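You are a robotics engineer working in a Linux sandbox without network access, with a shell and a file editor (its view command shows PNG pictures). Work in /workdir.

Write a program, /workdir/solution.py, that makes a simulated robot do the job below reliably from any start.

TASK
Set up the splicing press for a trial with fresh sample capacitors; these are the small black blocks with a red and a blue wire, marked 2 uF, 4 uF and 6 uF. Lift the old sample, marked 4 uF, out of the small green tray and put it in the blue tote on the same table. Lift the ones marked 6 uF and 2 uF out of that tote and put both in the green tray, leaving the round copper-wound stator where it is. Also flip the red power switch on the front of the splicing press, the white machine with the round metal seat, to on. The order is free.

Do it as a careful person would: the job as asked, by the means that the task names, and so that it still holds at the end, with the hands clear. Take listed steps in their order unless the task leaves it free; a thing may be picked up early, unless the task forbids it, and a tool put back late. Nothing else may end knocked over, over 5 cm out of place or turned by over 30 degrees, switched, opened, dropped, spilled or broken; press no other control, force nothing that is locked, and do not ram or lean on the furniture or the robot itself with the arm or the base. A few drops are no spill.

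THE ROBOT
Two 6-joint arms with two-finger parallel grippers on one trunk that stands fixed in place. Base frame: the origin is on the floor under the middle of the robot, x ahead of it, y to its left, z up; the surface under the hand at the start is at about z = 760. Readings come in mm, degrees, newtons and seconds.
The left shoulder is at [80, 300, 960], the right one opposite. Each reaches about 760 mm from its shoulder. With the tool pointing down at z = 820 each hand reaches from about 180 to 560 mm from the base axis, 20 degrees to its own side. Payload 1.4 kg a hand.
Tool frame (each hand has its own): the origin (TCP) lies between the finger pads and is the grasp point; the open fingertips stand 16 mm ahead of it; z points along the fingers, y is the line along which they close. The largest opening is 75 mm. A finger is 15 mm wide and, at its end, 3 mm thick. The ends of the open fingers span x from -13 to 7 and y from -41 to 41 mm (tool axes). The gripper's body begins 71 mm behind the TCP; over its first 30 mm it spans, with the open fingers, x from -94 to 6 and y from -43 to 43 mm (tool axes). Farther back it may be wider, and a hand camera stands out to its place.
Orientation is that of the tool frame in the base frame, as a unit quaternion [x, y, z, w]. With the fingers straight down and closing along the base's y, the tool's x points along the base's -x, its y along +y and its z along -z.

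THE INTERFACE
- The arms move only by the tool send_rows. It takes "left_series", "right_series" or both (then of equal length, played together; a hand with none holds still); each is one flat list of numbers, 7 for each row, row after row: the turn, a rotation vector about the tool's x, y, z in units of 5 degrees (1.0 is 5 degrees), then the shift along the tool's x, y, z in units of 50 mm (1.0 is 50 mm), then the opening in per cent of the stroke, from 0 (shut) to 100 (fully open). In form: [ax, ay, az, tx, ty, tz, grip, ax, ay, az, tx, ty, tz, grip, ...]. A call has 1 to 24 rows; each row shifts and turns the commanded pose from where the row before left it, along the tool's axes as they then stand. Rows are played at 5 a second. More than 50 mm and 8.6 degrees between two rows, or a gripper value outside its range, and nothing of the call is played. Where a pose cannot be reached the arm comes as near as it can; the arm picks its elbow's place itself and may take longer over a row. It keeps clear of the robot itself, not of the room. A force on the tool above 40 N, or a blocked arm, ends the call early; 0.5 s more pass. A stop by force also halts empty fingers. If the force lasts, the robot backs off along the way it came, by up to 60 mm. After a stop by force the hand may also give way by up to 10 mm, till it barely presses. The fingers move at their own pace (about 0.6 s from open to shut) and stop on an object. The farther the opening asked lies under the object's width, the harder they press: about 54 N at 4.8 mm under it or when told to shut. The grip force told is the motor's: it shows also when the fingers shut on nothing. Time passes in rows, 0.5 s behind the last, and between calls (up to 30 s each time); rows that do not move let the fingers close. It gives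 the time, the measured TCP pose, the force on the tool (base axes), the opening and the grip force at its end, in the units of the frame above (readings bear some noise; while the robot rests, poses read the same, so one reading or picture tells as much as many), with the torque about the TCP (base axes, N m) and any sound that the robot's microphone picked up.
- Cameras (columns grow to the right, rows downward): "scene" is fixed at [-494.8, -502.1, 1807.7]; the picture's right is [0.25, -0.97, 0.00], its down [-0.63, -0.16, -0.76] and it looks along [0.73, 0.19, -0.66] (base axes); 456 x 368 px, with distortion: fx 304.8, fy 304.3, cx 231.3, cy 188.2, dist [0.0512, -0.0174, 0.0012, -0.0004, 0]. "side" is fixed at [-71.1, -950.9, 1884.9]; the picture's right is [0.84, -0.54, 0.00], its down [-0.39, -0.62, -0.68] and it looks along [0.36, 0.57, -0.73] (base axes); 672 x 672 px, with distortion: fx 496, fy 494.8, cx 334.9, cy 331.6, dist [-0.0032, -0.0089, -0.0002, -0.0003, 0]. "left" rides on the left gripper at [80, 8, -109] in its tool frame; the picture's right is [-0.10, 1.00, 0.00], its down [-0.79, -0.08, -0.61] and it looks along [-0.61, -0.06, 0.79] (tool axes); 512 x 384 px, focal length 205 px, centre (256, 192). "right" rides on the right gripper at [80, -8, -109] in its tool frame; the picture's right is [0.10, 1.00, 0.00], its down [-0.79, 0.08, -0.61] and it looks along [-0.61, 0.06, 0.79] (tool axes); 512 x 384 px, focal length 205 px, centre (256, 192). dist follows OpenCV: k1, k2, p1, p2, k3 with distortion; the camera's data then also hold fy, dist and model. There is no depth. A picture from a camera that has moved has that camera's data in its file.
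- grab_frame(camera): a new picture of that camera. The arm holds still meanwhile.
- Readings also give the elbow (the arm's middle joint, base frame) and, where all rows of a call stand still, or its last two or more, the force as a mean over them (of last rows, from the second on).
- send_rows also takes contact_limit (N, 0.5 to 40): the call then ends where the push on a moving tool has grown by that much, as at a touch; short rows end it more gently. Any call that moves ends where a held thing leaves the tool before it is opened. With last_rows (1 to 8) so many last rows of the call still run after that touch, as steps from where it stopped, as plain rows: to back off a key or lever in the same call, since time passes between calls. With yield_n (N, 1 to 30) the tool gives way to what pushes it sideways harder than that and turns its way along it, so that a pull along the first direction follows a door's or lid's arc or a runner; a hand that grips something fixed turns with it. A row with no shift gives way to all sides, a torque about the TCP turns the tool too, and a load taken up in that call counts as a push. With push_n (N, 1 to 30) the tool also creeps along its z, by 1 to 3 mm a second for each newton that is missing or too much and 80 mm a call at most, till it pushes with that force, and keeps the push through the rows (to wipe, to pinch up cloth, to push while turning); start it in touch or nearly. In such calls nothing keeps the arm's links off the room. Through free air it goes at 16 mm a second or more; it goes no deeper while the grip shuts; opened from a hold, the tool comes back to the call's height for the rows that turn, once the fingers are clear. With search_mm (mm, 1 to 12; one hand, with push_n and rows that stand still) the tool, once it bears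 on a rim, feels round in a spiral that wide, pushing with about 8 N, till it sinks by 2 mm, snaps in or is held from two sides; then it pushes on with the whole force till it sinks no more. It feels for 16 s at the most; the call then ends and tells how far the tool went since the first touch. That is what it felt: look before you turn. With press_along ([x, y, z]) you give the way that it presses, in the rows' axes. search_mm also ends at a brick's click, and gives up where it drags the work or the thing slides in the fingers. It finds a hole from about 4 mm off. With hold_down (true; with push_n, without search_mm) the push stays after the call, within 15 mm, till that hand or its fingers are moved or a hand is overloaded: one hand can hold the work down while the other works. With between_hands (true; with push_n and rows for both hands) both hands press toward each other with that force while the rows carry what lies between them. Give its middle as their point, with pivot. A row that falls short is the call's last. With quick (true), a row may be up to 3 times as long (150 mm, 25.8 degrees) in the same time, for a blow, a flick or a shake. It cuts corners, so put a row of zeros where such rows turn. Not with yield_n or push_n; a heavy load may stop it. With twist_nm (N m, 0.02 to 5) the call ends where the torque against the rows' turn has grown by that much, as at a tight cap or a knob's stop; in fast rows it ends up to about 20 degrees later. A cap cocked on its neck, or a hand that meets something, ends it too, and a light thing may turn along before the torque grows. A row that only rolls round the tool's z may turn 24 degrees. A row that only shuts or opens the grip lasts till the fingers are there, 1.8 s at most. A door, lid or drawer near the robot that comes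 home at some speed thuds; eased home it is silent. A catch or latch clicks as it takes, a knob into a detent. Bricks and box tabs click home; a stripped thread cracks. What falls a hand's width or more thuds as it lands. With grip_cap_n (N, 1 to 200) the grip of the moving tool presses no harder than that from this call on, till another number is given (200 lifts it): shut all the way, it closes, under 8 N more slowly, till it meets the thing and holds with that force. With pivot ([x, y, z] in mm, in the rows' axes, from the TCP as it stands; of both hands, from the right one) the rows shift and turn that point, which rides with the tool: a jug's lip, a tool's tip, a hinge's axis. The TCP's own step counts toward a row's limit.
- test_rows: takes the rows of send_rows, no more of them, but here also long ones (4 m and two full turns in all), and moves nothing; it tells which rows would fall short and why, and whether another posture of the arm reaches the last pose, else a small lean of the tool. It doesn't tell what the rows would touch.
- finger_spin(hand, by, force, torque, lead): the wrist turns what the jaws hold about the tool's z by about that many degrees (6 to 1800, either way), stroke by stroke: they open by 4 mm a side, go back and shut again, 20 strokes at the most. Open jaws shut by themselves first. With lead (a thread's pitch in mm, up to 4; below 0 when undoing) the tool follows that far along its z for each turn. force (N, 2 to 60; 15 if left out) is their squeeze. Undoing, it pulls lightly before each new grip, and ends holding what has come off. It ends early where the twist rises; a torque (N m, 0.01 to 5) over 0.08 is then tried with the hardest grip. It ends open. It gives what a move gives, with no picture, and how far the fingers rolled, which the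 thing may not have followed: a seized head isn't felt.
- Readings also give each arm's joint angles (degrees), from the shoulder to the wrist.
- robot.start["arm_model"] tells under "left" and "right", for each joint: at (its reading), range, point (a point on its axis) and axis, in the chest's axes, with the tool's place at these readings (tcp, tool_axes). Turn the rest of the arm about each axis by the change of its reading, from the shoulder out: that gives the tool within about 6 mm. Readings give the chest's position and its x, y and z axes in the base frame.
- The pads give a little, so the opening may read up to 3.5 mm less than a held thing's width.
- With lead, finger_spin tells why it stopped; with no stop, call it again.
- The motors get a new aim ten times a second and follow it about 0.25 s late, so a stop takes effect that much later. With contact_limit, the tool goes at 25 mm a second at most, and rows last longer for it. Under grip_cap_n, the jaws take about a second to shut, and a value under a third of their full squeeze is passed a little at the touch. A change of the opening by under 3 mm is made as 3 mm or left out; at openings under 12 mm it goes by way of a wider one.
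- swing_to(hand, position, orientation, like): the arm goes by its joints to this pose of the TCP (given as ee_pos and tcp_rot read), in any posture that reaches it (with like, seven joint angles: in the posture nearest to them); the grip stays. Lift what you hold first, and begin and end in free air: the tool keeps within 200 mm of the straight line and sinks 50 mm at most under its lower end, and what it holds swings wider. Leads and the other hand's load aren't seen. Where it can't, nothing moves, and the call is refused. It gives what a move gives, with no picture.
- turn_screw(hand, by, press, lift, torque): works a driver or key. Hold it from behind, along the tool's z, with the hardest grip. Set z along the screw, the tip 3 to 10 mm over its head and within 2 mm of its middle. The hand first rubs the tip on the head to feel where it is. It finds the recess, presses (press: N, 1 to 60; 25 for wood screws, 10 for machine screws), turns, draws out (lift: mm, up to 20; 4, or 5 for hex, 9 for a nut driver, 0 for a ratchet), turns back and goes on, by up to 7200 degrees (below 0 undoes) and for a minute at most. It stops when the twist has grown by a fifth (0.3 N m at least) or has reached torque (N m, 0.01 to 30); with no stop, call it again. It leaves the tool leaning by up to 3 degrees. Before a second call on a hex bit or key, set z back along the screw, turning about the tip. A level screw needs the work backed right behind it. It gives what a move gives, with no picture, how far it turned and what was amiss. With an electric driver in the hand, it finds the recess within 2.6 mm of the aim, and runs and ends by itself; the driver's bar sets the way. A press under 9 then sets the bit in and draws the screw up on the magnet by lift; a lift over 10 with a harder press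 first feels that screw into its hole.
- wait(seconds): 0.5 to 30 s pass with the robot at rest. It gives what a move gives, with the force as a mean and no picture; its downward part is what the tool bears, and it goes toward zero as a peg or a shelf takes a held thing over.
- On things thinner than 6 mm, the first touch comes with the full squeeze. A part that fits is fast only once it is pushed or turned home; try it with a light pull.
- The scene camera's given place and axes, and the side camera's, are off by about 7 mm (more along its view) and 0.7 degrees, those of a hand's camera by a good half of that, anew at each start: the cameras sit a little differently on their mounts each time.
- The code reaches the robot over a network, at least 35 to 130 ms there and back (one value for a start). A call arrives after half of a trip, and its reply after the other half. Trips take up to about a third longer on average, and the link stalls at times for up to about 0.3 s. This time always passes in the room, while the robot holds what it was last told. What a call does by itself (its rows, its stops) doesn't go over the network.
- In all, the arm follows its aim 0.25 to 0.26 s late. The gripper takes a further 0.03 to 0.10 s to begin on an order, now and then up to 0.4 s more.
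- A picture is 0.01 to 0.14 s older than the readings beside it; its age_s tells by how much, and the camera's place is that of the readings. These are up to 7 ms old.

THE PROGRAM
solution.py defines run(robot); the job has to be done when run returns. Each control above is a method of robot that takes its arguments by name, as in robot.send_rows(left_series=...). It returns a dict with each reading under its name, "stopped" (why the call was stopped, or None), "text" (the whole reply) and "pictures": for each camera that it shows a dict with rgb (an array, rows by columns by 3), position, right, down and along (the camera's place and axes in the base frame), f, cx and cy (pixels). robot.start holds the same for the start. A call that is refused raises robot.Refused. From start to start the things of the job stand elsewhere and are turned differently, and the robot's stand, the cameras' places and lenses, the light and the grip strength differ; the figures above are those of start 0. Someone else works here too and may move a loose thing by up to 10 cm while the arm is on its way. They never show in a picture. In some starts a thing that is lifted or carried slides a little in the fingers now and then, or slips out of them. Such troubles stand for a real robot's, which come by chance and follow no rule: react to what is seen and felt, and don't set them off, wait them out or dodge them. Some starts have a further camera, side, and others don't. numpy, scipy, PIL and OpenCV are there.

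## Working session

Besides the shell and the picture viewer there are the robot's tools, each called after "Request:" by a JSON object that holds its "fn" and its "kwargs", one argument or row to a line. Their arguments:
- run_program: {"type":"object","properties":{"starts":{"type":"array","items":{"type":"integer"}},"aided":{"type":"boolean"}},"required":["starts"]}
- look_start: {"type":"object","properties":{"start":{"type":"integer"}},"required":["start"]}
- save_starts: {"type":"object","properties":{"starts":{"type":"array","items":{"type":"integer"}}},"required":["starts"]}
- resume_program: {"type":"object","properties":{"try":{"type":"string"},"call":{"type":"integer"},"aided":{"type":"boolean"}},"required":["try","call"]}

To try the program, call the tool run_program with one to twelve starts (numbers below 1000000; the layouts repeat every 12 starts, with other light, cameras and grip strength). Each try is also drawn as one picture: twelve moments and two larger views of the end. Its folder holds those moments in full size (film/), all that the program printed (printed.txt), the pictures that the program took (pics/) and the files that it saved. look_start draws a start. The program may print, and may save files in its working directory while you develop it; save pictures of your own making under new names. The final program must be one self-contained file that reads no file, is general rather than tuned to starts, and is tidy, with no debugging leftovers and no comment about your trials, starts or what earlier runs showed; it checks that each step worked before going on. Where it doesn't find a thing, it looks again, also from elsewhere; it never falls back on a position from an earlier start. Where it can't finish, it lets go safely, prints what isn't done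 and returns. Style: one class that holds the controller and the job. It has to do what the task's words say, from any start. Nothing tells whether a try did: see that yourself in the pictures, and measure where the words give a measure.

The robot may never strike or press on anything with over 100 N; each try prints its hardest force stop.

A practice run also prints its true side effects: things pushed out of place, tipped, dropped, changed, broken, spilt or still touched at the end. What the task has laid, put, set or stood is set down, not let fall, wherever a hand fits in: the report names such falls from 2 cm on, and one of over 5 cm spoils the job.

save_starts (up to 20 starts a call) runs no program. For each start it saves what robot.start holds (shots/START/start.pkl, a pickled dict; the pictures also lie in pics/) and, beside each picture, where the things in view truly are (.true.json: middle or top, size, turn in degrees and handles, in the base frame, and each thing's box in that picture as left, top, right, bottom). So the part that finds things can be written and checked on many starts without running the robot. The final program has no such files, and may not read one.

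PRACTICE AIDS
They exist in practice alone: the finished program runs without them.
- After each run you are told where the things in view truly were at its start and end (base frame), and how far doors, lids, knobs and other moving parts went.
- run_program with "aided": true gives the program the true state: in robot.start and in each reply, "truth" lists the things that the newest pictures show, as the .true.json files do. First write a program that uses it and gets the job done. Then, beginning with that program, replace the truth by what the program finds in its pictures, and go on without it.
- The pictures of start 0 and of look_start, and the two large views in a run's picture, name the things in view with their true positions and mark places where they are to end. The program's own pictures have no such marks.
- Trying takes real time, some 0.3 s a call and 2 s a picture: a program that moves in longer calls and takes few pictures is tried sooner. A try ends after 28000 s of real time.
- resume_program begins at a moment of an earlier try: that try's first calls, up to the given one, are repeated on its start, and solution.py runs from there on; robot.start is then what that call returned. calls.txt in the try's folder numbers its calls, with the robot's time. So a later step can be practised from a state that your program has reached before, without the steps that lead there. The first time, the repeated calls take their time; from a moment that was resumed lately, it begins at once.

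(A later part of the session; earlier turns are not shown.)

```bash
cd /workdir && cat src/e_plan.py src/f_move.py
```

```text
    # ---------------------------------------------------------------- planning

    def obstacles(self, without=None):
        """Everything known to stand in the way, as boxes (pose, size)."""
        boxes = [(self.frame(middle), np.array(size)) for middle, size in self.ROBOT_BODY]
        for name in self.found.intersection(self.CRATES):
            boxes += self.walls(name)
        if "press" in self.found:
            boxes += [(self.place("press") @ self.frame(middle), np.array(size) + (24, 0, 0))
                      for middle, size in self.PRESS_BODY]
        if self.stator is not None:
            boxes += [(self.frame(self.stator, self.turn("z", yaw)), self.STATOR * (1.04, 0.43, 1.25))
                      for yaw in range(0, 180, 45)]
        for part in self.parts:
            if part is not without:
                boxes += self.part_boxes(part["pose"])
        return boxes

    @staticmethod
    def clearance(points, boxes):
        """The distance of each point from the nearest box; negative inside one."""
        flat = points.reshape(-1, 3).T.astype(np.float32)
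        nearest = np.full(flat.shape[1], 500.0, np.float32)
        for pose, size in boxes:
            pose, size = pose.astype(np.float32), np.float32(size)[:, None]
            beyond = np.abs(pose[:3, :3].T @ (flat - pose[:3, 3:])) - size / 2
            outside = np.sqrt(np.square(np.maximum(beyond, 0)).sum(0))
            nearest = np.minimum(nearest, outside + np.minimum(beyond.max(0), 0))
        return nearest.reshape(points.shape[:-1])

    def arm_clearance(self, hand, poses, width, boxes):
        """How near the hand, its camera and the forearm come to the boxes, for each pose."""
        shell = np.vstack([self.finger(1, width, 7), self.finger(-1, width, 7),
                           self.box((-44, 0, -86), (100, 86, 30), (6, 6, 2))])
        balls = np.array([(-44, 0, -120, 32), (-44, 0, -160, 34), (80, 0, -109, 20), (45, 0, -122, 12), (10, 0, -135, 12)])
        posture = self.posture(hand, poses)
        elbow, joint, wrist = (posture["points"][..., k:k + 1, :] for k in (2, 3, 4))
        arm = np.concatenate([elbow + np.linspace(0, 1, 7)[:, None] * (joint - elbow), (joint + wrist) / 2,
                              wrist + np.array([[30], [55]]) * posture["axes"][..., 4:5, :]], -2)
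        radii = np.r_[np.zeros(len(shell)), balls[:, 3], np.full(arm.shape[-2], 37)]
        points = np.concatenate([self.apply(poses, np.vstack([shell, balls[:, :3]])), arm], -2)
        return (self.clearance(points, boxes) - radii).min(-1)

    @staticmethod
    def tightness(clearance):
        return np.square(np.maximum(18.0 - clearance, 0)) / 6

    def strain(self, hand, poses):
        """A cost for poses near the arm's limits; infinite beyond them."""
        posture = self.posture(hand, self.as_read(hand, poses))
        cost = 0.8 * np.maximum(16 - posture["spare"], 0) + 1.5 * np.maximum(7 - posture["margin"], 0)
        return np.where((posture["spare"] > 1) & (posture["margin"] > 1), cost, np.inf)

    def within_reach(self, hand, poses, pull=0.0):
        """The poses, drawn toward the arm's foot by this much, or as far as its reach demands."""
        posture = self.posture(hand, self.as_read(hand, poses))
        return self.shifted(poses, -np.maximum(1.0 - posture["spare"], pull)[..., None] * posture["out"])

    def way_up(self, poses, retreat):
        """For each low pose, six poses from it up to carrying height; the third is the one to look from."""
        rise = np.maximum(self.CARRY_Z - poses[..., 2, 3], 0)[..., None] * np.array([0, 0.14, 0.3, 0.5, 0.72, 1.0])
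        way = self.shifted(poses[..., None, :, :], rise[..., None] * (0, 0, 1))
        return self.within_reach(self.CARRIER, way, np.multiply.outer(retreat, [0, 0, 0, 0.2, 0.6, 1.0]))

    @staticmethod
    def choose(costs, raters):
        """The index and cost of the cheapest candidate.

        Each rater is (function, batch size); it adds a cost to candidates, and runs only on those still in the race.
        """
        costs, stage = np.array(costs, float), np.zeros(len(costs), int)
        while True:
            best = int(np.argmin(costs))
            if stage[best] == len(raters) or not np.isfinite(costs[best]):
                return best, costs[best]
            rate, batch = raters[stage[best]]
            waiting = np.flatnonzero((stage == stage[best]) & np.isfinite(costs))
            chosen = waiting[np.argsort(costs[waiting], kind="stable")[:batch]]
            costs[chosen] += rate(chosen)
            stage[chosen] += 1

    def way_cost(self, ways, widths, loads, boxes):
        """A cost for ways on which the hand or its load pass close to something; infinite where the hand hits."""
        widths, hand = np.broadcast_to(widths, len(ways)), np.zeros(len(ways))
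        for width in np.unique(widths):
            hand[widths == width] = self.arm_clearance(self.CARRIER, ways[widths == width], width, boxes).min(-1)
        load = self.clearance(self.apply(ways @ loads[..., None, :, :], self.part_points()), boxes).min((-1, -2))
        margin = self.posture(self.CARRIER, ways)["margin"].min(-1)
        return np.where((hand > 1) & (margin > 0), self.tightness(hand) + self.tightness(load + 8), np.inf)

    def detour(self, poses):
        """A small cost for giving up the way that the hand is already on."""
        here = self.pose(self.CARRIER)
        aside = np.linalg.norm((poses - here)[..., :2, 3], axis=-1)
        return np.minimum(self.gap(poses, here)[1] / 2 + np.maximum(aside - 15, 0) / 8, 12)

    def load_width(self, load):
        return np.abs(load[1, :3]) @ self.BLOCK

    def plan_grasp(self, part, later):
        """The best way down to a capacitor: (way, opening, its pose in the hand).

        The dict later keeps, from one call to the next, what each kind of grip costs when laying it down.
        """
        hand, pose = self.CARRIER, part["pose"]
        axis = 0 if abs(pose[2, 0]) < 0.7 else 2
        width, half = self.BLOCK[axis], np.abs(pose[2, :3]) @ self.BLOCK / 2
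        flip, nod, lean, skew, slide, room, retreat = np.array(list(itertools.product(
            (0, 180), range(-30, 31, 10), (0, -7, 7, -14, 14, -21, 21), (0, -14, 14), (0, -9, 9), (30, 20, 12),
            (0, 60))), float).T
        yaw = np.degrees(np.arctan2(pose[1, axis], pose[0, axis])) - 90 + flip
        openings = np.minimum(width + room + 0.6 * np.abs(skew), self.STROKE)
        rotation = self.turn("ZXY", np.column_stack([yaw + skew, lean, 180 + nod]))
        position = pose[:3, 3] + slide[:, None] * np.cross(pose[:3, axis], (0, 0, 1)) - rotation @ self.PAD
        lowest = rotation[:, 2] @ self.FINGERTIP - 10 * np.abs(rotation[:, 2, 0]) - openings / 2 * np.abs(rotation[:, 2, 1])
        position[:, 2] = pose[2, 3] + half - 22 - np.abs(lean) / 7 - lowest
        poses = self.frame(position, rotation)
        squared = self.turn("ZY", np.column_stack([yaw, 180 + nod]))
        loads = np.linalg.inv(self.frame(self.apply(poses, self.PAD) - squared @ self.PAD, squared)) @ pose
        costs = (nod ** 2 / 70 + lean ** 2 / 14 + skew ** 2 / 25 + np.abs(slide) / 3 + (30 - room) ** 2 / 22
                 + retreat / 30 + self.detour(poses))
        boxes = self.obstacles(without=part)

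        def onward(k):
            load = loads[k[0]]
            grip = (nod[k[0]], *np.round(load[:3, :3].ravel()), np.round(load[0, 3] / 7))
            if grip not in later:
                later[grip] = np.clip(self.plan_place(part, load, part["goal"])[1] - 20, 0, 200)
            return later[grip]

        best, cost = self.choose(costs, [
            (lambda k: self.strain(hand, poses[k]), 1500),
            (lambda k: self.way_cost(self.way_up(poses[k], retreat[k]), openings[k], loads[k], boxes), 40),
            (onward, 1)])
        if not np.isfinite(cost):
            raise self.Trouble("the hand cannot get at a capacitor")
        self.note("grasp", cost, [a[best] for a in (flip, nod, lean, skew, slide, room, retreat)])  # DEV
        return self.way_up(poses[best], retreat[best]), openings[best], loads[best]

    def plan_place(self, part, load, crate):
        """The best way down for laying a capacitor, with this pose in the hand, in a crate; and its cost.

        The first one in the tray is planned with a twin, so that it leaves room for the second.
        """
        hand, place = self.CARRIER, self.place(crate)
        others = [other["pose"] for other in self.parts if other is not part]
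        paired = crate == "tray" and not any(self.crate_at(pose[:3, 3]) == "tray" for pose in others)
        span, counts, apart = {"tray": ((120, 18, 0), (9, 3, 1), 28.0), "tote": ((280, 160, 0), (11, 7, 1), 45.0)}[crate]
        spots = self.box((0, 0, 0), span, counts) @ place[:3, :3].T
        spot, yaw, tilt, retreat = np.array(list(itertools.product(
            range(len(spots)), range(0, 360, 15), (0, 6, 12, 18), (0, 60)))).T
        out = (spots + place[:3, 3] - self.links[hand]["foot"])[spot] * (1, 1, 0)
        tilting = np.cross(out, (0, 0, 1)) * (tilt / np.linalg.norm(out, axis=1))[:, None]
        rest = part["pose"][:3, :3]
        level = rest[:, 1 if abs(rest[2, 1]) < 0.7 else 0]
        turned = self.turn("zx", np.column_stack([yaw - np.degrees(np.arctan2(level[1], level[0])), 0 * yaw])) @ rest
        rotation = Rotation.from_rotvec(tilting, degrees=True).as_matrix() @ place[:3, :3] @ turned
        position = place[:3, 3] + spots[spot] - rotation @ (0, self.WIRES[1][1] / 2, 0)
        position[:, 2] = self.FLOOR - (rotation[:, 2] @ self.part_points().T).min(1)
        lying = self.frame(position, rotation)
        layouts = [lying, self.shifted(lying, -2 * spots[spot])][:1 + paired]
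        poses = [each @ np.linalg.inv(load) for each in layouts]
        costs = tilt ** 2 / 10 + retreat / 30 + (part is self.held) * self.detour(poses[0])
        costs += np.linalg.norm(spots[spot], axis=1) / 40 + paired * (600 - np.linalg.norm(out, axis=1)) / 30
        boxes, opening = self.obstacles(without=part), self.load_width(load) + self.RELEASE

        def crowding(k):
            points = self.apply(lying[k], self.part_points())
            room = self.clearance(points, [box for pose in others for box in self.part_boxes(pose)])
            if paired:
                twin = self.apply(np.linalg.inv(lying[k]) @ layouts[1][k], self.part_points())
                room = self.clearance(twin, self.part_boxes(np.eye(4)))
            walls = self.clearance(points, boxes).min(-1)
            return np.where((walls > 3) & (room.min(-1) > 6), np.maximum(apart - room.min(-1), 0) ** 2 / 10, np.inf)

        def passage(k):
            return sum(self.way_cost(self.way_up(each[k], retreat[k]), opening, load, boxes) for each in poses)

        best, cost = self.choose(costs, [
            (lambda k: sum(self.strain(hand, each[k]) for each in poses), 1500), (crowding, 500), (passage, 30)])
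        if part is self.held: self.note("place", cost, spots[spot[best]] @ place[:3, :2], yaw[best], tilt[best], retreat[best])  # DEV
        return self.way_up(poses[0][best], retreat[best]), cost / len(poses)

    def switch_poses(self, rotation):
        """With the hand turned so in the press's frame: before the lever, under it, past it, and drawn back."""
        tips = np.array([(0, -75, -32), (0, -14, -32), (0, -14, 0), (0, -75, -4)], float)
        rotation = rotation[..., None, :, :]
        return self.place("press") @ self.frame(tips - rotation @ self.FINGERTIP, rotation)

    def plan_switch(self, hand):
        """How to turn the hand for lifting the lever with the flat of the shut fingers; None if out of reach."""
        yaw, pitch, roll = np.array(list(itertools.product(
            range(-50, 51, 10), range(-20, 21, 10), (90, 70, 110, -90, -70, -110))), float).T
        rotations = self.turn("ZXZ", np.column_stack([yaw, pitch - 90, 90 + roll]))
        ways = self.switch_poses(rotations)
        boxes = [(self.place("press") @ self.frame(middle), size)
                 for middle, size in (*self.PRESS_BODY, *self.BUTTONS.values())]

        def nearness(k):
            clearance = self.arm_clearance(hand, ways[k], 0.0, boxes).min(-1)
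            return np.where(clearance > 5, self.tightness(clearance + 4), np.inf)

        best, cost = self.choose(yaw ** 2 / 100 + pitch ** 2 / 50 + np.abs(np.abs(roll) - 90) / 3 + 3 * (roll < 0),
                                 [(lambda k: self.strain(hand, ways[k]).max(-1), 400), (nearness, 20)])
        self.note("switch", hand, cost, yaw[best], pitch[best], roll[best])  # DEV
        return rotations[best] if np.isfinite(cost) else None

    # ---------------------------------------------------------------- moving

    def send(self, hand, aims):
        """Command these read poses, one a row."""
        for first in range(0, len(aims), 24):
            batch = np.array([self.aim[hand], *aims[first:first + 24]])
            steps = np.linalg.inv(batch[:-1]) @ batch[1:]
            rows = np.column_stack([Rotation.from_matrix(steps[:, :3, :3]).as_rotvec(degrees=True) / 5,
                                    steps[:, :3, 3] / 50, np.full(len(steps), 100 * self.opening[hand] / self.STROKE)])
            self.state.update(self.robot.send_rows(**{hand + "_series": rows.ravel().tolist()}))
            self.aim[hand] = batch[-1]
            if self.state["stopped"]:
                self.aim[hand] = self.read_pose(hand)
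                raise self.Trouble(self.state["stopped"])

    def follow(self, hand, poses, step):
        """Move through these poses, by at most this many mm a row."""
        knots = np.array([self.aim[hand], *self.as_read(hand, np.asarray(poses))])
        distance, angle = self.gap(knots[:-1], knots[1:])
        clock = np.r_[0, np.cumsum(np.maximum(distance / step, angle / 7) + 1e-3)]
        times = np.linspace(0, clock[-1], int(np.ceil(clock[-1])) + 1)[1:]
        position = np.column_stack([np.interp(times, clock, axis) for axis in knots[:, :3, 3].T])
        self.send(hand, self.frame(position, Slerp(clock, Rotation.from_matrix(knots[:, :3, :3]))(times).as_matrix()))

    def settle(self, hand, goal, tolerance=2.5, lead=22.0):
        """Lead the soft arm on, by so many mm at most, until it is at the goal; returns what is still missing."""
        goal = self.as_read(hand, goal)
        for attempt in range(4):
            missing = (goal - self.read_pose(hand))[:3, 3]
            self.note("  settle", missing, self.gap(goal, self.read_pose(hand))[1], self.state[hand + "_force"])  # DEV
            if np.linalg.norm(missing) < tolerance or attempt == 3:
                return missing
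            ahead = (self.aim[hand] - goal)[:3, 3] + missing
            self.send(hand, [self.shifted(goal, ahead * min(1.0, lead / np.linalg.norm(ahead)))])

    def travel(self, hand, goal):
        """Swing to a pose through free air, drawing the arm in or lifting it on the way where need be."""
        start, end = self.posture(hand, np.array([self.pose(hand), goal]))["polar"]
        share = np.linspace(0, 1, 17)[1:, None]
        boxes, width = self.obstacles(), self.state[hand + "_width"]
        paths, costs = [], []
        for pull, lift, haste in itertools.product((0, 50, 100, 160), (0, 30), (1.0, 0.5, 2.0)):
            polar = start + share ** np.array([1, 1, 1, 1, 1, haste]) * (end - start)
            polar[:, 1:3] += np.sin(np.pi * share) * (-pull, lift)
            paths.append(self.within_reach(hand, self.polar_pose(hand, polar)))
            costs.append(pull / 10 + lift / 10 + 2 * (haste != 1) + max(210 - polar[:, 1].min(), 0))

        def nearness(k):
            clearance = self.arm_clearance(hand, paths[k[0]], width, boxes)
            return self.tightness(clearance - 8).max() + self.tightness(clearance).mean()

        self.follow(hand, paths[self.choose(costs, [(nearness, 1)])[0]], 28)
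        if self.gap(self.pose(hand), paths[0][-1])[0] > 40:
            self.send(hand, [self.twisted(self.aim[hand], np.r_[0, 0, 0, np.clip((self.read_pose(hand) - self.aim[hand])[:3, 3], -25, 25)])])
            raise self.Trouble(f"the {hand} hand is held up")

    def set_opening(self, hand, opening):
        if abs(opening - self.opening[hand]) > 2:
            self.opening[hand] = min(opening, self.STROKE)
            self.send(hand, [self.aim[hand]])

    def rise(self):
        """Bring the carrying hand up to carrying height."""
        hand, here = self.CARRIER, self.pose(self.CARRIER)
        if here[2, 3] < self.CARRY_Z - 20:
            ways = self.way_up(np.array([here] * 3), np.array([0, 30, 60]))
            cost = self.tightness(self.arm_clearance(hand, ways, self.state[hand + "_width"], self.obstacles())).sum(1)
            self.follow(hand, ways[np.argmin(cost + (0, 1, 2))][1:], 15)
```

```bash
cd /workdir && cat src/g_job.py src/z_dev.py mk.sh
```

```text
    # ---------------------------------------------------------------- keeping stock

    def take_stock(self, view):
        """Bring the list of capacitors up to date with a picture."""
        self.find_stator(view)
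        sighted = self.find_parts(view)
        for part in sighted:
            part.update(goal=self.GOALS.get(part["number"]), view=view)
            old = min(self.parts, key=lambda other: self.gap(other["pose"], part["pose"])[0], default=None)
            if old is None or self.gap(old["pose"], part["pose"])[0] > 30:
                self.parts.append(part)
            else:
                part.update(goal=part["goal"] or old["goal"], number=part["number"] or old["number"])
                if part["quality"] > old["quality"] - 0.25:
                    old.update(part)
        numbers = [part["number"] for part in sighted if part["number"]]
        self.parts = [part for part in self.parts
                      if any(self.gap(part["pose"], each["pose"])[0] <= 30 for each in sighted)
                      or not (part["number"] in numbers or self.is_gone(view, part))]
        self.note_view(view, sighted)  # DEV

    def is_gone(self, view, part):
        """Whether a capacitor's place is in plain sight and empty."""
        points = self.apply(part["pose"], self.box((0, 0, 0), 0.7 * self.BLOCK, (3, 3, 3)))
        black = self.seen(view, "black", points)
        return np.isfinite(black).all() and not self.hidden(view, points, self.CRATES).any() and black.mean() < 0.2

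    def look(self):
        """Take a picture with the carrying hand and bring everything that it shows up to date."""
        view = self.snap(self.CARRIER)
        missed = self.register(view, self.CRATES)
        if missed and view["tool"][2, 3] > self.CARRY_Z - 40:
            self.note_view(view, [])  # DEV
            raise self.Trouble(f"the {missed[0]} is not where it was")
        self.take_stock(view)
        return view

    def survey(self):
        """Find the crates from above, then look into them from more and more places until all capacitors show."""
        hand = self.CARRIER
        self.rise()
        self.opening[hand] = 0.0
        views = []
        heading = self.posture(hand, self.pose(hand))["polar"][0]
        for polar in self.OVERVIEWS[::1 if heading < self.OVERVIEWS[1][0] else -1]:
            self.travel(hand, self.polar_pose(hand, polar))
            views.append(self.snap(hand))
        if hand not in self.calibrated:
            self.calibrate_mount(views)
        scene = self.snap("scene")
        self.mat, scene["mat"] = self.mat_hue(views), self.mat_hue([scene])
        views = [dict(views[k], mat=self.mat) for k in (1, 0, 2)]
        for name in self.CRATES:
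            self.search_crate(name, views, scene)
        for part in self.parts:
            part["quality"] = 0.0
        for view in views:
            if not self.register(view, self.CRATES):
                self.take_stock(view)
        for polar in self.TABLE_LOOKS:
            if sum(part["quality"] > 0 and part["wired"] for part in self.parts) + bool(self.held) >= len(self.GOALS):
                break
            pose = self.polar_pose(hand, polar)
            if self.arm_clearance(hand, pose, 0.0, self.obstacles()) > 15:
                self.travel(hand, pose)
                self.look()
        self.parts = [part for part in self.parts if part["quality"] > 0]

    def misplaced(self):
        """The capacitors that are not yet in their crate, and the goals for which none has been found.

        One whose mark has not been read takes a goal that is left over; the old sample is the one nearest the tray.
        """
        left = list(self.GOALS.values())
        for part in sorted(self.parts + [self.held] * bool(self.held), key=lambda part: part["number"] is None):
            if part["goal"] in left:
                left.remove(part["goal"])
            elif part is not self.held:
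                part["goal"] = None
        unknown = sorted((part for part in self.parts if not part["goal"]), key=lambda part: -part["quality"])
        for part in sorted(unknown[:len(left)], key=lambda part: self.gap(part["pose"], self.place("tray"))[0]):
            part["goal"] = left.pop(0)
        wrong = [part for part in self.parts if part["goal"] not in (None, self.crate_at(part["pose"][:3, 3]) or "")]
        return sorted(wrong, key=lambda part: (part.get("failures", 0) // 2, part["goal"] == "tray")), left

    # ---------------------------------------------------------------- the job

    def home_in(self, plan):
        """Come down to just above a planned pose, looking and planning anew at each stop; returns the last plan."""
        hand = self.CARRIER
        for stop in range(7):
            result = way, opening, _ = plan()
            here = self.pose(hand)
            (near, turned), (above, _) = self.gap(here, way[2]), self.gap(here, way[-1])
            if stop and near < 22 and turned < 17:
                self.set_opening(hand, opening)
                self.follow(hand, way[2:3], 12)
                self.settle(hand, way[2], 4.0)
                return result
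            if stop and above < 80 and turned < 25:
                self.opening[hand] = opening
                self.follow(hand, way[:1:-1], 15)
                if np.linalg.norm(self.settle(hand, way[2], 6.0)) > 12:
                    raise self.Trouble("something is in the hand's way")
            else:
                self.rise()
                self.travel(hand, way[-1])
            self.look()
        raise self.Trouble("the way down keeps changing")

    def holds(self):
        return 12.0 < self.state[self.CARRIER + "_width"] < self.BLOCK.max() + 12 and self.opening[self.CARRIER] == 0

    def pick(self, part):
        hand, goal, later = self.CARRIER, part["goal"], {}

        def plan():
            if not any(part is other for other in self.parts) or part["goal"] != goal:
                raise self.Moved()
            return self.plan_grasp(part, later)

        way, _, load = self.home_in(plan)
        if self.gap(part["view"]["tool"], self.pose(hand))[0] > 40:
            raise self.Trouble("the capacitor does not show from close by")
        self.follow(hand, way[1::-1], 10)
        if np.linalg.norm(self.settle(hand, way[0])) > 11:
            raise self.Trouble("the fingers do not get down beside the capacitor")
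        self.set_opening(hand, 0.0)
        self.note("gripped", self.state[hand + "_width"], self.state[hand + "_grasp_force"])  # DEV
        if abs(self.state[hand + "_width"] - self.load_width(load)) > 6:
            self.set_opening(hand, self.state[hand + "_width"] + self.RELEASE)
            raise self.Trouble("the fingers did not close on the block")
        self.parts = [other for other in self.parts if other is not part]
        self.held = dict(part, load=load)
        self.follow(hand, way[1:], 15)

    def put(self, crate):
        hand, part = self.CARRIER, self.held

        def plan():
            if not self.holds():
                raise self.Trouble("the capacitor has left the fingers")
            way, cost = self.plan_place(part, part["load"], crate)
            if not np.isfinite(cost):
                raise self.Trouble(f"there is no room in the {crate}")
            return way, 0.0, None

        way = self.home_in(plan)[0]
        low = self.shifted(way[0], (0, 0, -2))
        self.follow(hand, [way[1], low], 10)
        if self.settle(hand, low, 3.5)[2] < -18:
            raise self.Trouble(f"the capacitor does not get down into the {crate}")
        self.parts.append(dict(part, pose=self.pose(hand) @ part["load"], quality=0.1, failures=0))
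        self.held = None
        self.set_opening(hand, self.state[hand + "_width"] + self.RELEASE)
        self.follow(hand, way[1:], 15)
        self.look()

    def exchange_samples(self):
        """Carry capacitors until a fresh survey shows each in its crate; returns whether it does."""
        stale, part = True, None
        for _ in range(24):
            try:
                if self.held and not self.holds():
                    self.held = None
                surveyed, stale = stale, False
                if surveyed:
                    self.survey()
                if not self.held:
                    wrong, missing = self.misplaced()
                    if not wrong:
                        if surveyed:
                            return not missing
                        stale = True
                        continue
                    part = wrong[0]
                    self.pick(part)
                self.put(self.held["goal"])
            except self.Moved:
                print("A capacitor is not as it was; choosing anew.")
            except self.Trouble as trouble:
                print(f"Looking again: {trouble}.")
                stale = True
                if part is not None:
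                    part["failures"] = part.get("failures", 0) + 1
        return False

    def find_press(self, hand):
        """Look round with a raised hand until the press's panel shows."""
        self.opening[hand] = 0.0
        for polar in self.PRESS_LOOKS:
            self.travel(hand, self.polar_pose(hand, polar))
            view = self.snap(hand)
            self.search_press(view)
            if "press" in self.found:
                return view
        raise self.Trouble("the press's panel is not in sight")

    def look_at_switch(self, hand, pose, views):
        self.travel(hand, pose)
        views.append(self.snap(hand))
        if self.register(views[-1], ["press"]):
            raise self.Trouble("the press's panel does not show as expected")
        self.note_view(views[-1], [])  # DEV
        return self.lever_is_on(views[-1])

    def flip_switch(self, hand):
        """Lift the power lever from below with the shut fingers; returns whether a picture shows it up."""
        views = [self.find_press(hand)]
        outward = -self.place("press")[:3, 1]
        for attempt in range(4):
            rotation = self.plan_switch(hand)
            if rotation is None:
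                raise self.Trouble("the switch is out of reach")
            if self.look_at_switch(hand, self.shifted(self.switch_poses(rotation)[0], 20 * outward), views):
                return True
            self.look_at_switch(hand, self.shifted(self.switch_poses(rotation)[0], -20 * outward), views)
            if hand not in self.calibrated:
                self.calibrate_mount(views)
                self.register(views[-1], ["press"])
            _, under, past, back = self.switch_poses(rotation)
            self.follow(hand, [under], 10)
            self.settle(hand, under)
            view = self.snap(hand); self.register(view, ["press"]); self.note_view(view, [])  # DEV
            self.follow(hand, [past], 8)
            self.settle(hand, past, lead=20.0 + 8 * attempt)
            view = self.snap(hand); self.register(view, ["press"]); self.note_view(view, [])  # DEV
            self.follow(hand, [back], 15)
        return False

    def run(self):
        rest = self.pose("left")
        try:
            switched = self.flip_switch("left")
        except self.Trouble as trouble:
            print(trouble)
            switched = False
        self.travel("left", self.polar_pose("left", self.PRESS_LOOKS[0]))
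        self.travel("left", self.shifted(rest, (0, 0, 60)))
        exchanged = self.exchange_samples()
        print("switched", switched, "exchanged", exchanged)


def run(robot):
    SplicerSetup(robot).run()


# ---- DEV
import pickle, time as _t, traceback
np.set_printoptions(suppress=True, linewidth=200, precision=1)
_LOG = []
def _note(self, *a):
    f = lambda x: "%.1f" % x if isinstance(x, (float, np.floating)) else str(np.array(x, float)).replace("  ", " ") if isinstance(x, (list, np.ndarray)) else str(x)
    _LOG.append("%5.1f " % self.state["clock"] + " ".join(f(x) for x in a))
def _note_view(self, v, sighted):
    n = self.robot.n
    self.note("view", n, v["hand"], v["tool"][:3, 3], {k: t.astype(int).tolist() for k, t in v.get("tally", {}).items()},
              *([self.lever_is_on(v), self.apply(np.linalg.inv(self.place("press")) @ v["tool"], self.FINGERTIP)] if "press" in v.get("tally", {}) else []))
    for p in sighted:
        P = p["pose"]
        self.note("     part", self.apply(P, (0, 26, 0)), "yaw %.0f up %.1f" % (np.degrees(np.arctan2(P[1, 0], P[0, 0])), P[2, 2]), "m%.2f a%.2f s%.2f q%.2f" % (p["match"], p["agree"], p["shown"], p["quality"]), "M" * p["marked"] + "W" * p["wired"], p["number"], p["goal"])
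    im = np.array(v["rgb"], np.uint8)
    L = [(self.apply(self.place(k), so), cr, (255, 255, 0)) for k in self.found for _, so, _, cr in self.shapes(k)]
    if "press" in self.found: L += [(self.apply(self.place("press"), self.lever(on)), (), (0, 255, 255)) for on in (0, 1)]
    if self.stator is not None: L.append((self.stator_points(self.stator), (), (255, 0, 255)))
    for p in self.parts: L += [(self.apply(po, self.box((0, 0, 0), si)), (), (255, 80, 80)) for po, si in self.part_boxes(p["pose"])]
    for so, cr, col in L:
        for u, w in self.outline(v, so, cr)[1]: im[int(round(w)), int(round(u))] = col
    self.robot.k += 1
    cv2.putText(im, str(self.robot.k), (4, 376), 0, 0.8, (255, 255, 0), 2)
    cv2.imwrite("ov%02d.jpg" % self.robot.k, im[..., ::-1], [1, 93])
    _LOG[-1 - len(sighted)] += " #%d" % self.robot.k
SplicerSetup.note, SplicerSetup.note_view = _note, _note_view
class _Rec:
    def __init__(s, r): s.r, s.start, s.Refused, s.n, s.k, s.calls = r, r.start, r.Refused, 0, 0, []
    def __getattr__(s, name):
        def call(**kw):
            out = getattr(s.r, name)(**kw); s.n += 1; s.calls.append((name, kw, out))
            extra = [l for l in out["text"].split("\n") if any(w in l for w in ("sound", "hear", "short", "stopped"))]
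            if extra: _LOG.append("      call %d %s" % (s.n, extra))
            return out
        return call
def run(robot):
    r = _Rec(robot); t = _t.process_time()
    try: SplicerSetup(r).run()
    except Exception: print(traceback.format_exc()[-900:])
    _LOG.append("cpu %.0f calls %d" % (_t.process_time() - t, r.n))
    open("log.txt", "w").write("\n".join(_LOG) + "\n")
    strip = lambda o: {k: ({c: {a: b for a, b in p.items() if a != "rgb"} for c, p in x.items()} if k == "pictures" else x) for k, x in o.items()}
    pickle.dump((strip(r.start), [(a, b, strip(c)) for a, b, c in r.calls]), open("rec.pkl", "wb"))
    pickle.dump(_SNAPS, open("snaps.pkl", "wb"))
_SNAPS = []
_snap0 = SplicerSetup.snap
def _snap(self, camera):
    bare = lambda p: p and {k: x for k, x in p.items() if k != "view"}
    st = {k: x for k, x in self.__dict__.items() if k not in ("robot", "state", "parts", "held")}
    st.update(parts=[bare(p) for p in self.parts], held=bare(self.held), state={k: x for k, x in self.state.items() if k != "pictures"})
    _SNAPS.append((self.robot.n + 1, camera, traceback.extract_stack()[-2].name, pickle.dumps(st)))
    return _snap0(self, camera)
SplicerSetup.snap = _snap
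#!/bin/sh
cd /workdir
if [ "$1" = final ]; then cat src/[a-y]_*.py | grep -v '# DEV$' > solution.py; else cat src/[a-z]_*.py > solution.py; fi
python -m py_compile solution.py
```

```bash
cd /workdir && cat src/c_vision.py
```

```text
    # ---------------------------------------------------------------- pictures

    def snap(self, camera):
        """Take a picture; a view holds it with the camera's pose and, for a hand's camera, the hand's."""
        view = dict(self.robot.grab_frame(camera=camera)["pictures"][camera], maps={}, mat=self.mat)
        axes = Rotation.from_matrix(np.column_stack([view["right"], view["down"], view["along"]])).as_matrix()
        view["pose"] = self.frame(view["position"], axes)
        view["image"] = cv2.GaussianBlur(np.asarray(view["rgb"], np.float32), (0, 0), 0.7)
        view["blind"] = np.zeros(view["image"].shape[:2], bool)
        if camera in self.links:
            read = self.read_pose(camera)
            mount = self.mount.setdefault(camera, np.linalg.inv(read) @ view["pose"])
            read = view["pose"] @ np.linalg.inv(mount)
            view.update(hand=camera, read=read, basis=self.error_basis(camera, read))
            view["tool"], view["pose"] = self.hand_and_camera(view, self.estimate)
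            width = self.state[camera + "_width"]
            solids = [self.finger(1, width), self.finger(-1, width), self.box((-44, 0, -100), (100, 92, 64))]
            if camera == self.CARRIER and self.held:
                solids += [self.apply(pose, self.box((0, 0, 0), size + 3))
                           for pose, size in self.part_boxes(self.held["load"])]
            for solid in solids:
                view["blind"] |= self.cover(view, self.apply(view["tool"], solid), 7)
        return view

    def hand_and_camera(self, view, estimate):
        hand = view["hand"]
        tool = self.twisted(view["read"], estimate[self.arm_index(hand)] @ view["basis"])
        return tool, tool @ self.twisted(self.mount[hand], estimate[self.index["mount", hand]])

    @staticmethod
    def project(view, points, pose=None):
        """The pixels and depths of points; what lies behind the camera gets a pixel far outside."""
        pose = view["pose"] if pose is None else pose
        local = (points - pose[:3, 3]) @ pose[:3, :3]
        depth = local[..., 2]
        plane = local[..., :2] / np.maximum(depth, 1.0)[..., None]
        if "dist" in view:
            square = np.minimum(np.sum(plane ** 2, -1, keepdims=True), 1.5)
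            plane = plane * (1 + view["dist"][0] * square + view["dist"][1] * square ** 2)
        pixels = plane * (view["f"], view.get("fy", view["f"])) + (view["cx"] - 0.5, view["cy"] - 0.5)
        return np.where(depth[..., None] > 1.0, np.clip(pixels, -2e4, 2e4), -2e4), depth

    @staticmethod
    def ray(view, pixel):
        """The direction in which a hand's camera sees a pixel."""
        local = np.array([pixel[0] + 0.5 - view["cx"], pixel[1] + 0.5 - view["cy"], view["f"]])
        return view["pose"][:3, :3] @ local / np.linalg.norm(local)

    def cover(self, view, solid, margin=0):
        """The mask of the pixels that a convex solid covers."""
        mask = np.zeros(view["blind"].shape, np.uint8)
        pixels, depth = self.project(view, solid)
        if np.sum(depth > 5) > 2:
            hull = cv2.convexHull(np.round(pixels[depth > 5]).astype(np.int32))
            cv2.fillConvexPoly(mask, hull, 1)
            cv2.polylines(mask, [hull], True, 1, 2 * margin + 1)
        return mask > 0

    @staticmethod
    def colour(view, name):
        """A map from 0 to 1 of how well each pixel has this look; NaN where the hand is in the way."""
        if name not in view["maps"]:
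            red, green, blue = cv2.split(view["image"])
            value = np.maximum(red, np.maximum(green, blue))
            chroma = value - np.minimum(red, np.minimum(green, blue))
            looks = {
                "tote": lambda: 2.0 * (blue - (red + green) / 2) / (blue + 20),
                "hue": lambda: 0.5 + (blue - red) / (chroma + 8),
                "tray": lambda: np.minimum(0.2 + 3.4 * (looks["hue"]() - view["mat"]),
                                           6.0 * (green - np.maximum(red, blue)) / (green + 10) - 0.3),
                "chroma": lambda: chroma / 255,
                "black": lambda: np.minimum(1.55 - 3.5 * chroma / (value + 30), (190 - value) / 60),
                "dark": lambda: 1.4 - 1.4 * (value + 6) / (6 + cv2.morphologyEx(
                    cv2.blur(value, (3, 3)), cv2.MORPH_CLOSE, np.ones((71, 71), np.uint8))),
                "red": lambda: 2.0 * (red - np.maximum(1.25 * green, blue)) / (red + 20),
                "green": lambda: 3.5 * (green - np.maximum(red, blue)) / (green + 20),
                "copper": lambda: np.minimum(6 * (red - 1.3 * green), 4 * (red - 1.7 * blue)) / (red + 20),
                "wire": lambda: 2.5 * red / (red + green + blue + 10) - 0.25,
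            }
            view["maps"][name] = np.where(view["blind"], np.nan, np.clip(looks[name](), 0, 1)).astype(np.float32)
        return view["maps"][name]

    def mat_hue(self, views):
        hues = np.concatenate([self.colour(view, "hue")[self.colour(view, "green") > 0.6] for view in views])
        return float(np.percentile(hues, 40)) if hues.size else 0.5

    def against_ground(self, view, point, radius):
        """The view with a further map, "grey": how far each pixel lacks the colour of the ground round a point."""
        chroma = self.colour(view, "chroma")
        rings = np.vstack([self.cylinder(point, np.array([size, size, 10]), 2) for size in (2 * radius, 2.4 * radius)])
        ground = self.seen(view, "chroma", rings)[self.seen(view, "black", rings) < 0.5]
        level = max(np.percentile(ground, 35), 0.06) if ground.size else 0.06
        return dict(view, maps=dict(view["maps"], grey=np.clip(1.2 - 1.3 * chroma / level, 0, 1).astype(np.float32)))

    @staticmethod
    def sample(image, pixels):
        """Values of a map at pixels; NaN outside it."""
        if pixels.size == 0:
            return np.zeros(pixels.shape[:-1])
        grid = np.asarray(pixels, np.float32).reshape(-1, pixels.shape[-2], 2)
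        values = cv2.remap(image, grid, None, cv2.INTER_LINEAR, borderMode=cv2.BORDER_CONSTANT, borderValue=np.nan)
        return values.reshape(pixels.shape[:-1])

    def seen(self, view, look, points):
        return self.sample(self.colour(view, look), self.project(view, points)[0])

    @staticmethod
    def mean(values, otherwise=0.0):
        values = values[np.isfinite(values)]
        return float(values.mean()) if values.size else otherwise

    def walls(self, name):
        """The four walls of a crate as (pose, size)."""
        length, width, height, rim = self.CRATES[name]
        ends = [((side * (length + rim - 4) / 2, 0), (4 + rim, width + 2 * rim)) for side in (-1, 1)]
        sides = [((0, side * (width + rim - 4) / 2), (length + 2 * rim, 4 + rim)) for side in (-1, 1)]
        return [(self.place(name) @ self.frame((*middle, height / 2)), np.array([*size, height]))
                for middle, size in ends + sides]

    def hidden(self, view, points, crates):
        """Which points lie behind a wall of these crates."""
        behind = np.zeros(len(points), bool)
        for name in self.found.intersection(crates):
            for pose, size in self.walls(name):
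                eye = (view["pose"][:3, 3] - pose[:3, 3]) @ pose[:3, :3]
                way = (points - view["pose"][:3, 3]) @ pose[:3, :3] + 1e-9
                first, second = (-size / 2 - eye) / way, (size / 2 - eye) / way
                enter, leave = np.minimum(first, second).max(1), np.maximum(first, second).min(1)
                behind |= (enter < leave) & (enter > 0) & (enter < 0.99)
        return behind

    def outline(self, view, solid, crates=()):
        """Points in plain sight on the outline of a convex solid, with their pixels and outward normals."""
        pixels, depth = self.project(view, solid)
        solid, pixels, depth = solid[depth > 15], pixels[depth > 15], depth[depth > 15]
        if len(solid) < 3:
            return np.zeros((0, 3)), np.zeros((0, 2)), np.zeros((0, 2))
        first = cv2.convexHull(pixels.astype(np.float32), returnPoints=False)[:, 0]
        second = np.roll(first, -1)
        run = pixels[second] - pixels[first]
        length = np.linalg.norm(run, axis=1) + 1e-6
        spacing = np.clip(length.sum() / 48, 1.0, 10.0)
        along = np.arange(spacing / 2, length.sum(), spacing)
        edge = np.searchsorted(np.cumsum(length), along).clip(0, len(length) - 1)
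        share = 1 - (np.cumsum(length)[edge] - along) / length[edge]
        a, b = first[edge], second[edge]
        weight = share * depth[a] / (share * depth[a] + (1 - share) * depth[b])
        points = solid[a] + weight[:, None] * (solid[b] - solid[a])
        spots = pixels[a] + share[:, None] * run[edge]
        normals = (run[:, ::-1] * (1, -1) / length[:, None])[edge]
        flanks = spots[:, None] + np.array([[-4.0], [4.0]]) * normals[:, None]
        free = (self.sample(view["blind"].astype(np.float32), flanks) == 0).all(1) & ~self.hidden(view, points, crates)
        return points[free], spots[free], normals[free]

    def edges(self, view, look, pixels, normals, reach):
        """For each outline point, how far out along its normal this look ends; NaN where it doesn't."""
        reach = np.broadcast_to(reach, len(pixels))[:, None]
        span = int(np.ceil(reach.max(initial=1))) + 1
        steps = np.arange(-span - 3, span + 4.0)
        profile = self.sample(self.colour(view, look), pixels[:, None] + steps[:, None] * normals[:, None])
        drop = np.lib.stride_tricks.sliding_window_view(profile, 7, axis=1) @ np.array([2, 3, 3, 0, -3, -3, -2]) / 8
        left, middle, right, offsets = drop[:, :-2], drop[:, 1:-1], drop[:, 2:], steps[4:-4]
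        peak = (middle >= left) & (middle > right) & (middle > 0.25) & (np.abs(offsets) <= reach)
        best = np.argmax(np.where(peak, middle * (1 - 0.5 * np.abs(offsets) / reach), 0), axis=1)
        rows = np.arange(len(pixels))
        left, middle, right = left[rows, best], middle[rows, best], right[rows, best]
        fine = 0.5 * (right - left) / np.maximum(2 * middle - left - right, 1e-6)
        return np.where(peak[rows, best], offsets[best] + fine, np.nan)

    def fit(self, view, shapes, poses, covariance):
        """Fit outlines to a picture.

        shapes lists (name, solid, look, crates that may hide it). poses(change) gives the camera's pose and
        each name's frame for a change of the unknowns, whose prior is zero with this covariance. Returns the
        change, its covariance, and for each name how many outline points agree and how many are in sight.
        """
        prior = np.linalg.inv(covariance)
        change, information, tally = np.zeros(len(prior)), prior, {}
        for shrink in (1.0, 0.6, 0.35, 0.2, 0.1, 0.0):
            states = [poses(change + step) for step in np.vstack([0 * change, 0.01 * np.eye(len(change))])]
            camera, frames = states[0]
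            slopes, offsets, reaches = [], [], []
            tally = {name: np.zeros(2) for name in frames}
            for name, solid, look, crates in shapes:
                points, pixels, normals = self.outline(dict(view, pose=camera), self.apply(frames[name], solid), crates)
                local = self.apply(np.linalg.inv(frames[name]), points)
                moved = np.array([self.project(view, self.apply(f[name], local), c)[0] for c, f in states])
                slope = np.sum((moved[1:] - moved[0]) * normals, -1).T / 0.01
                reach = 3.0 + shrink * np.minimum(2.5 * np.sqrt(np.sum(slope @ covariance * slope, 1)), 30.0)
                reach = np.minimum(reach, max(3.0, 0.4 * np.ptp(pixels, axis=0).max()) if len(pixels) else 3.0)
                offset = self.edges(view, look, pixels, normals, reach)
                tally[name] += np.sum(np.abs(offset) < 2.0), len(offset)
                hit = np.isfinite(offset)
                slopes.append(slope[hit]), offsets.append(offset[hit]), reaches.append(reach[hit])
            slope, offset, reach = np.vstack(slopes), np.concatenate(offsets), np.concatenate(reaches)
            step = 0 * change
            for tolerance in (1.0, 0.5, 0.3, 0.3):
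                weight = 0.5 / (1 + ((offset - slope @ step) / (tolerance * reach)) ** 2)
                information = prior + slope.T @ (weight[:, None] * slope)
                step = np.linalg.solve(information, slope.T @ (weight * offset) - prior @ change)
            change = change + step
        return change, np.linalg.inv(information), tally

    def lever(self, on):
        return self.box(*self.LEVER) @ self.turn("x", -self.LEVER_DIP if on else self.LEVER_DIP).T

    def shapes(self, name):
        """What shows of a crate or of the press, in the form that fit takes."""
        if name == "press":
            return [(name, self.box(*self.DISPLAY), "dark", ()), (name, self.box(*self.SWITCH_PLATE), "dark", ()),
                    (name, self.cylinder(*self.BUTTONS["green"], 1), "green", ()),
                    (name, self.box(*self.STICKER), "tote", ())]
        length, width, height, rim = self.CRATES[name]
        solid = np.vstack([self.box((0, 0, 0), (length, width, 0), (9, 7, 1)),
                           self.box((0, 0, height - 3), (length + 2 * rim, width + 2 * rim, 6), (9, 7, 2))])
        return [(name, solid, name, set(self.CRATES) - {name})]

    def register(self, view, names):
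        """Refine the hand's calibration and the places of these things by a picture.

        Returns the names of the things that are not where they were expected; then nothing is changed.
        """
        self.restart("play", 0.0)
        index = np.r_[self.arm_index(view["hand"]), self.index["mount", view["hand"]],
                      np.concatenate([self.index[name] for name in names])]

        def poses(change):
            estimate = self.estimate.copy()
            estimate[index] += change
            return self.hand_and_camera(view, estimate)[1], {name: self.place(name, estimate) for name in names}

        before = self.covariance[np.ix_(index, index)]
        shapes = [shape for name in names for shape in self.shapes(name)]
        change, after, view["tally"] = self.fit(view, shapes, poses, before)
        missed = [name for name, (agree, count) in view["tally"].items() if count >= 12 and agree < 0.5 * count]
        if not missed:
            gain = self.covariance[:, index] @ np.linalg.inv(before)
            self.estimate += gain @ change
            self.covariance += gain @ (after - before) @ gain.T
        view["tool"], view["pose"] = self.hand_and_camera(view, self.estimate)
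        return missed

    def calibrate_mount(self, views):
        """Correct the camera's place on the hand by where it sees the tip of the shut fingers."""
        view, hand = views[0], views[0]["hand"]
        index = self.index["mount", hand]

        def pixels(points, change=0.0):
            return self.project(view, points, self.twisted(self.mount[hand], self.estimate[index] + change))[0]

        shifts = self.box((0, 0, 0), (32, 32, 0), (65, 65, 1))[:, None, :2]
        score = 0.0
        for side in (-1, 1):
            flank = pixels(self.FINGER_APEX + np.linspace((0, 1.5 * side, -1), (0, 9.5 * side, -36), 16))
            normal = (flank[-1] - flank[0])[::-1] * (1, -1) / np.linalg.norm(flank[-1] - flank[0])
            steps = [self.sample(channel, flank + shifts + normal) - self.sample(channel, flank + shifts - normal)
                     for each in views for channel in cv2.split(each["image"])]
            score = score + np.log(np.mean(np.abs(steps), axis=0) + 4).mean(1)
        slope = np.array([pixels(self.FINGER_APEX, step) - pixels(self.FINGER_APEX) for step in 0.1 * np.eye(6)]).T / 0.1
        shared = self.covariance[:, index] @ slope.T
        gain = shared @ np.linalg.inv(slope @ shared[index] + np.eye(2))
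        self.estimate += gain @ shifts[np.argmax(score), 0]
        self.covariance -= gain @ shared.T
        self.calibrated.add(hand)
```

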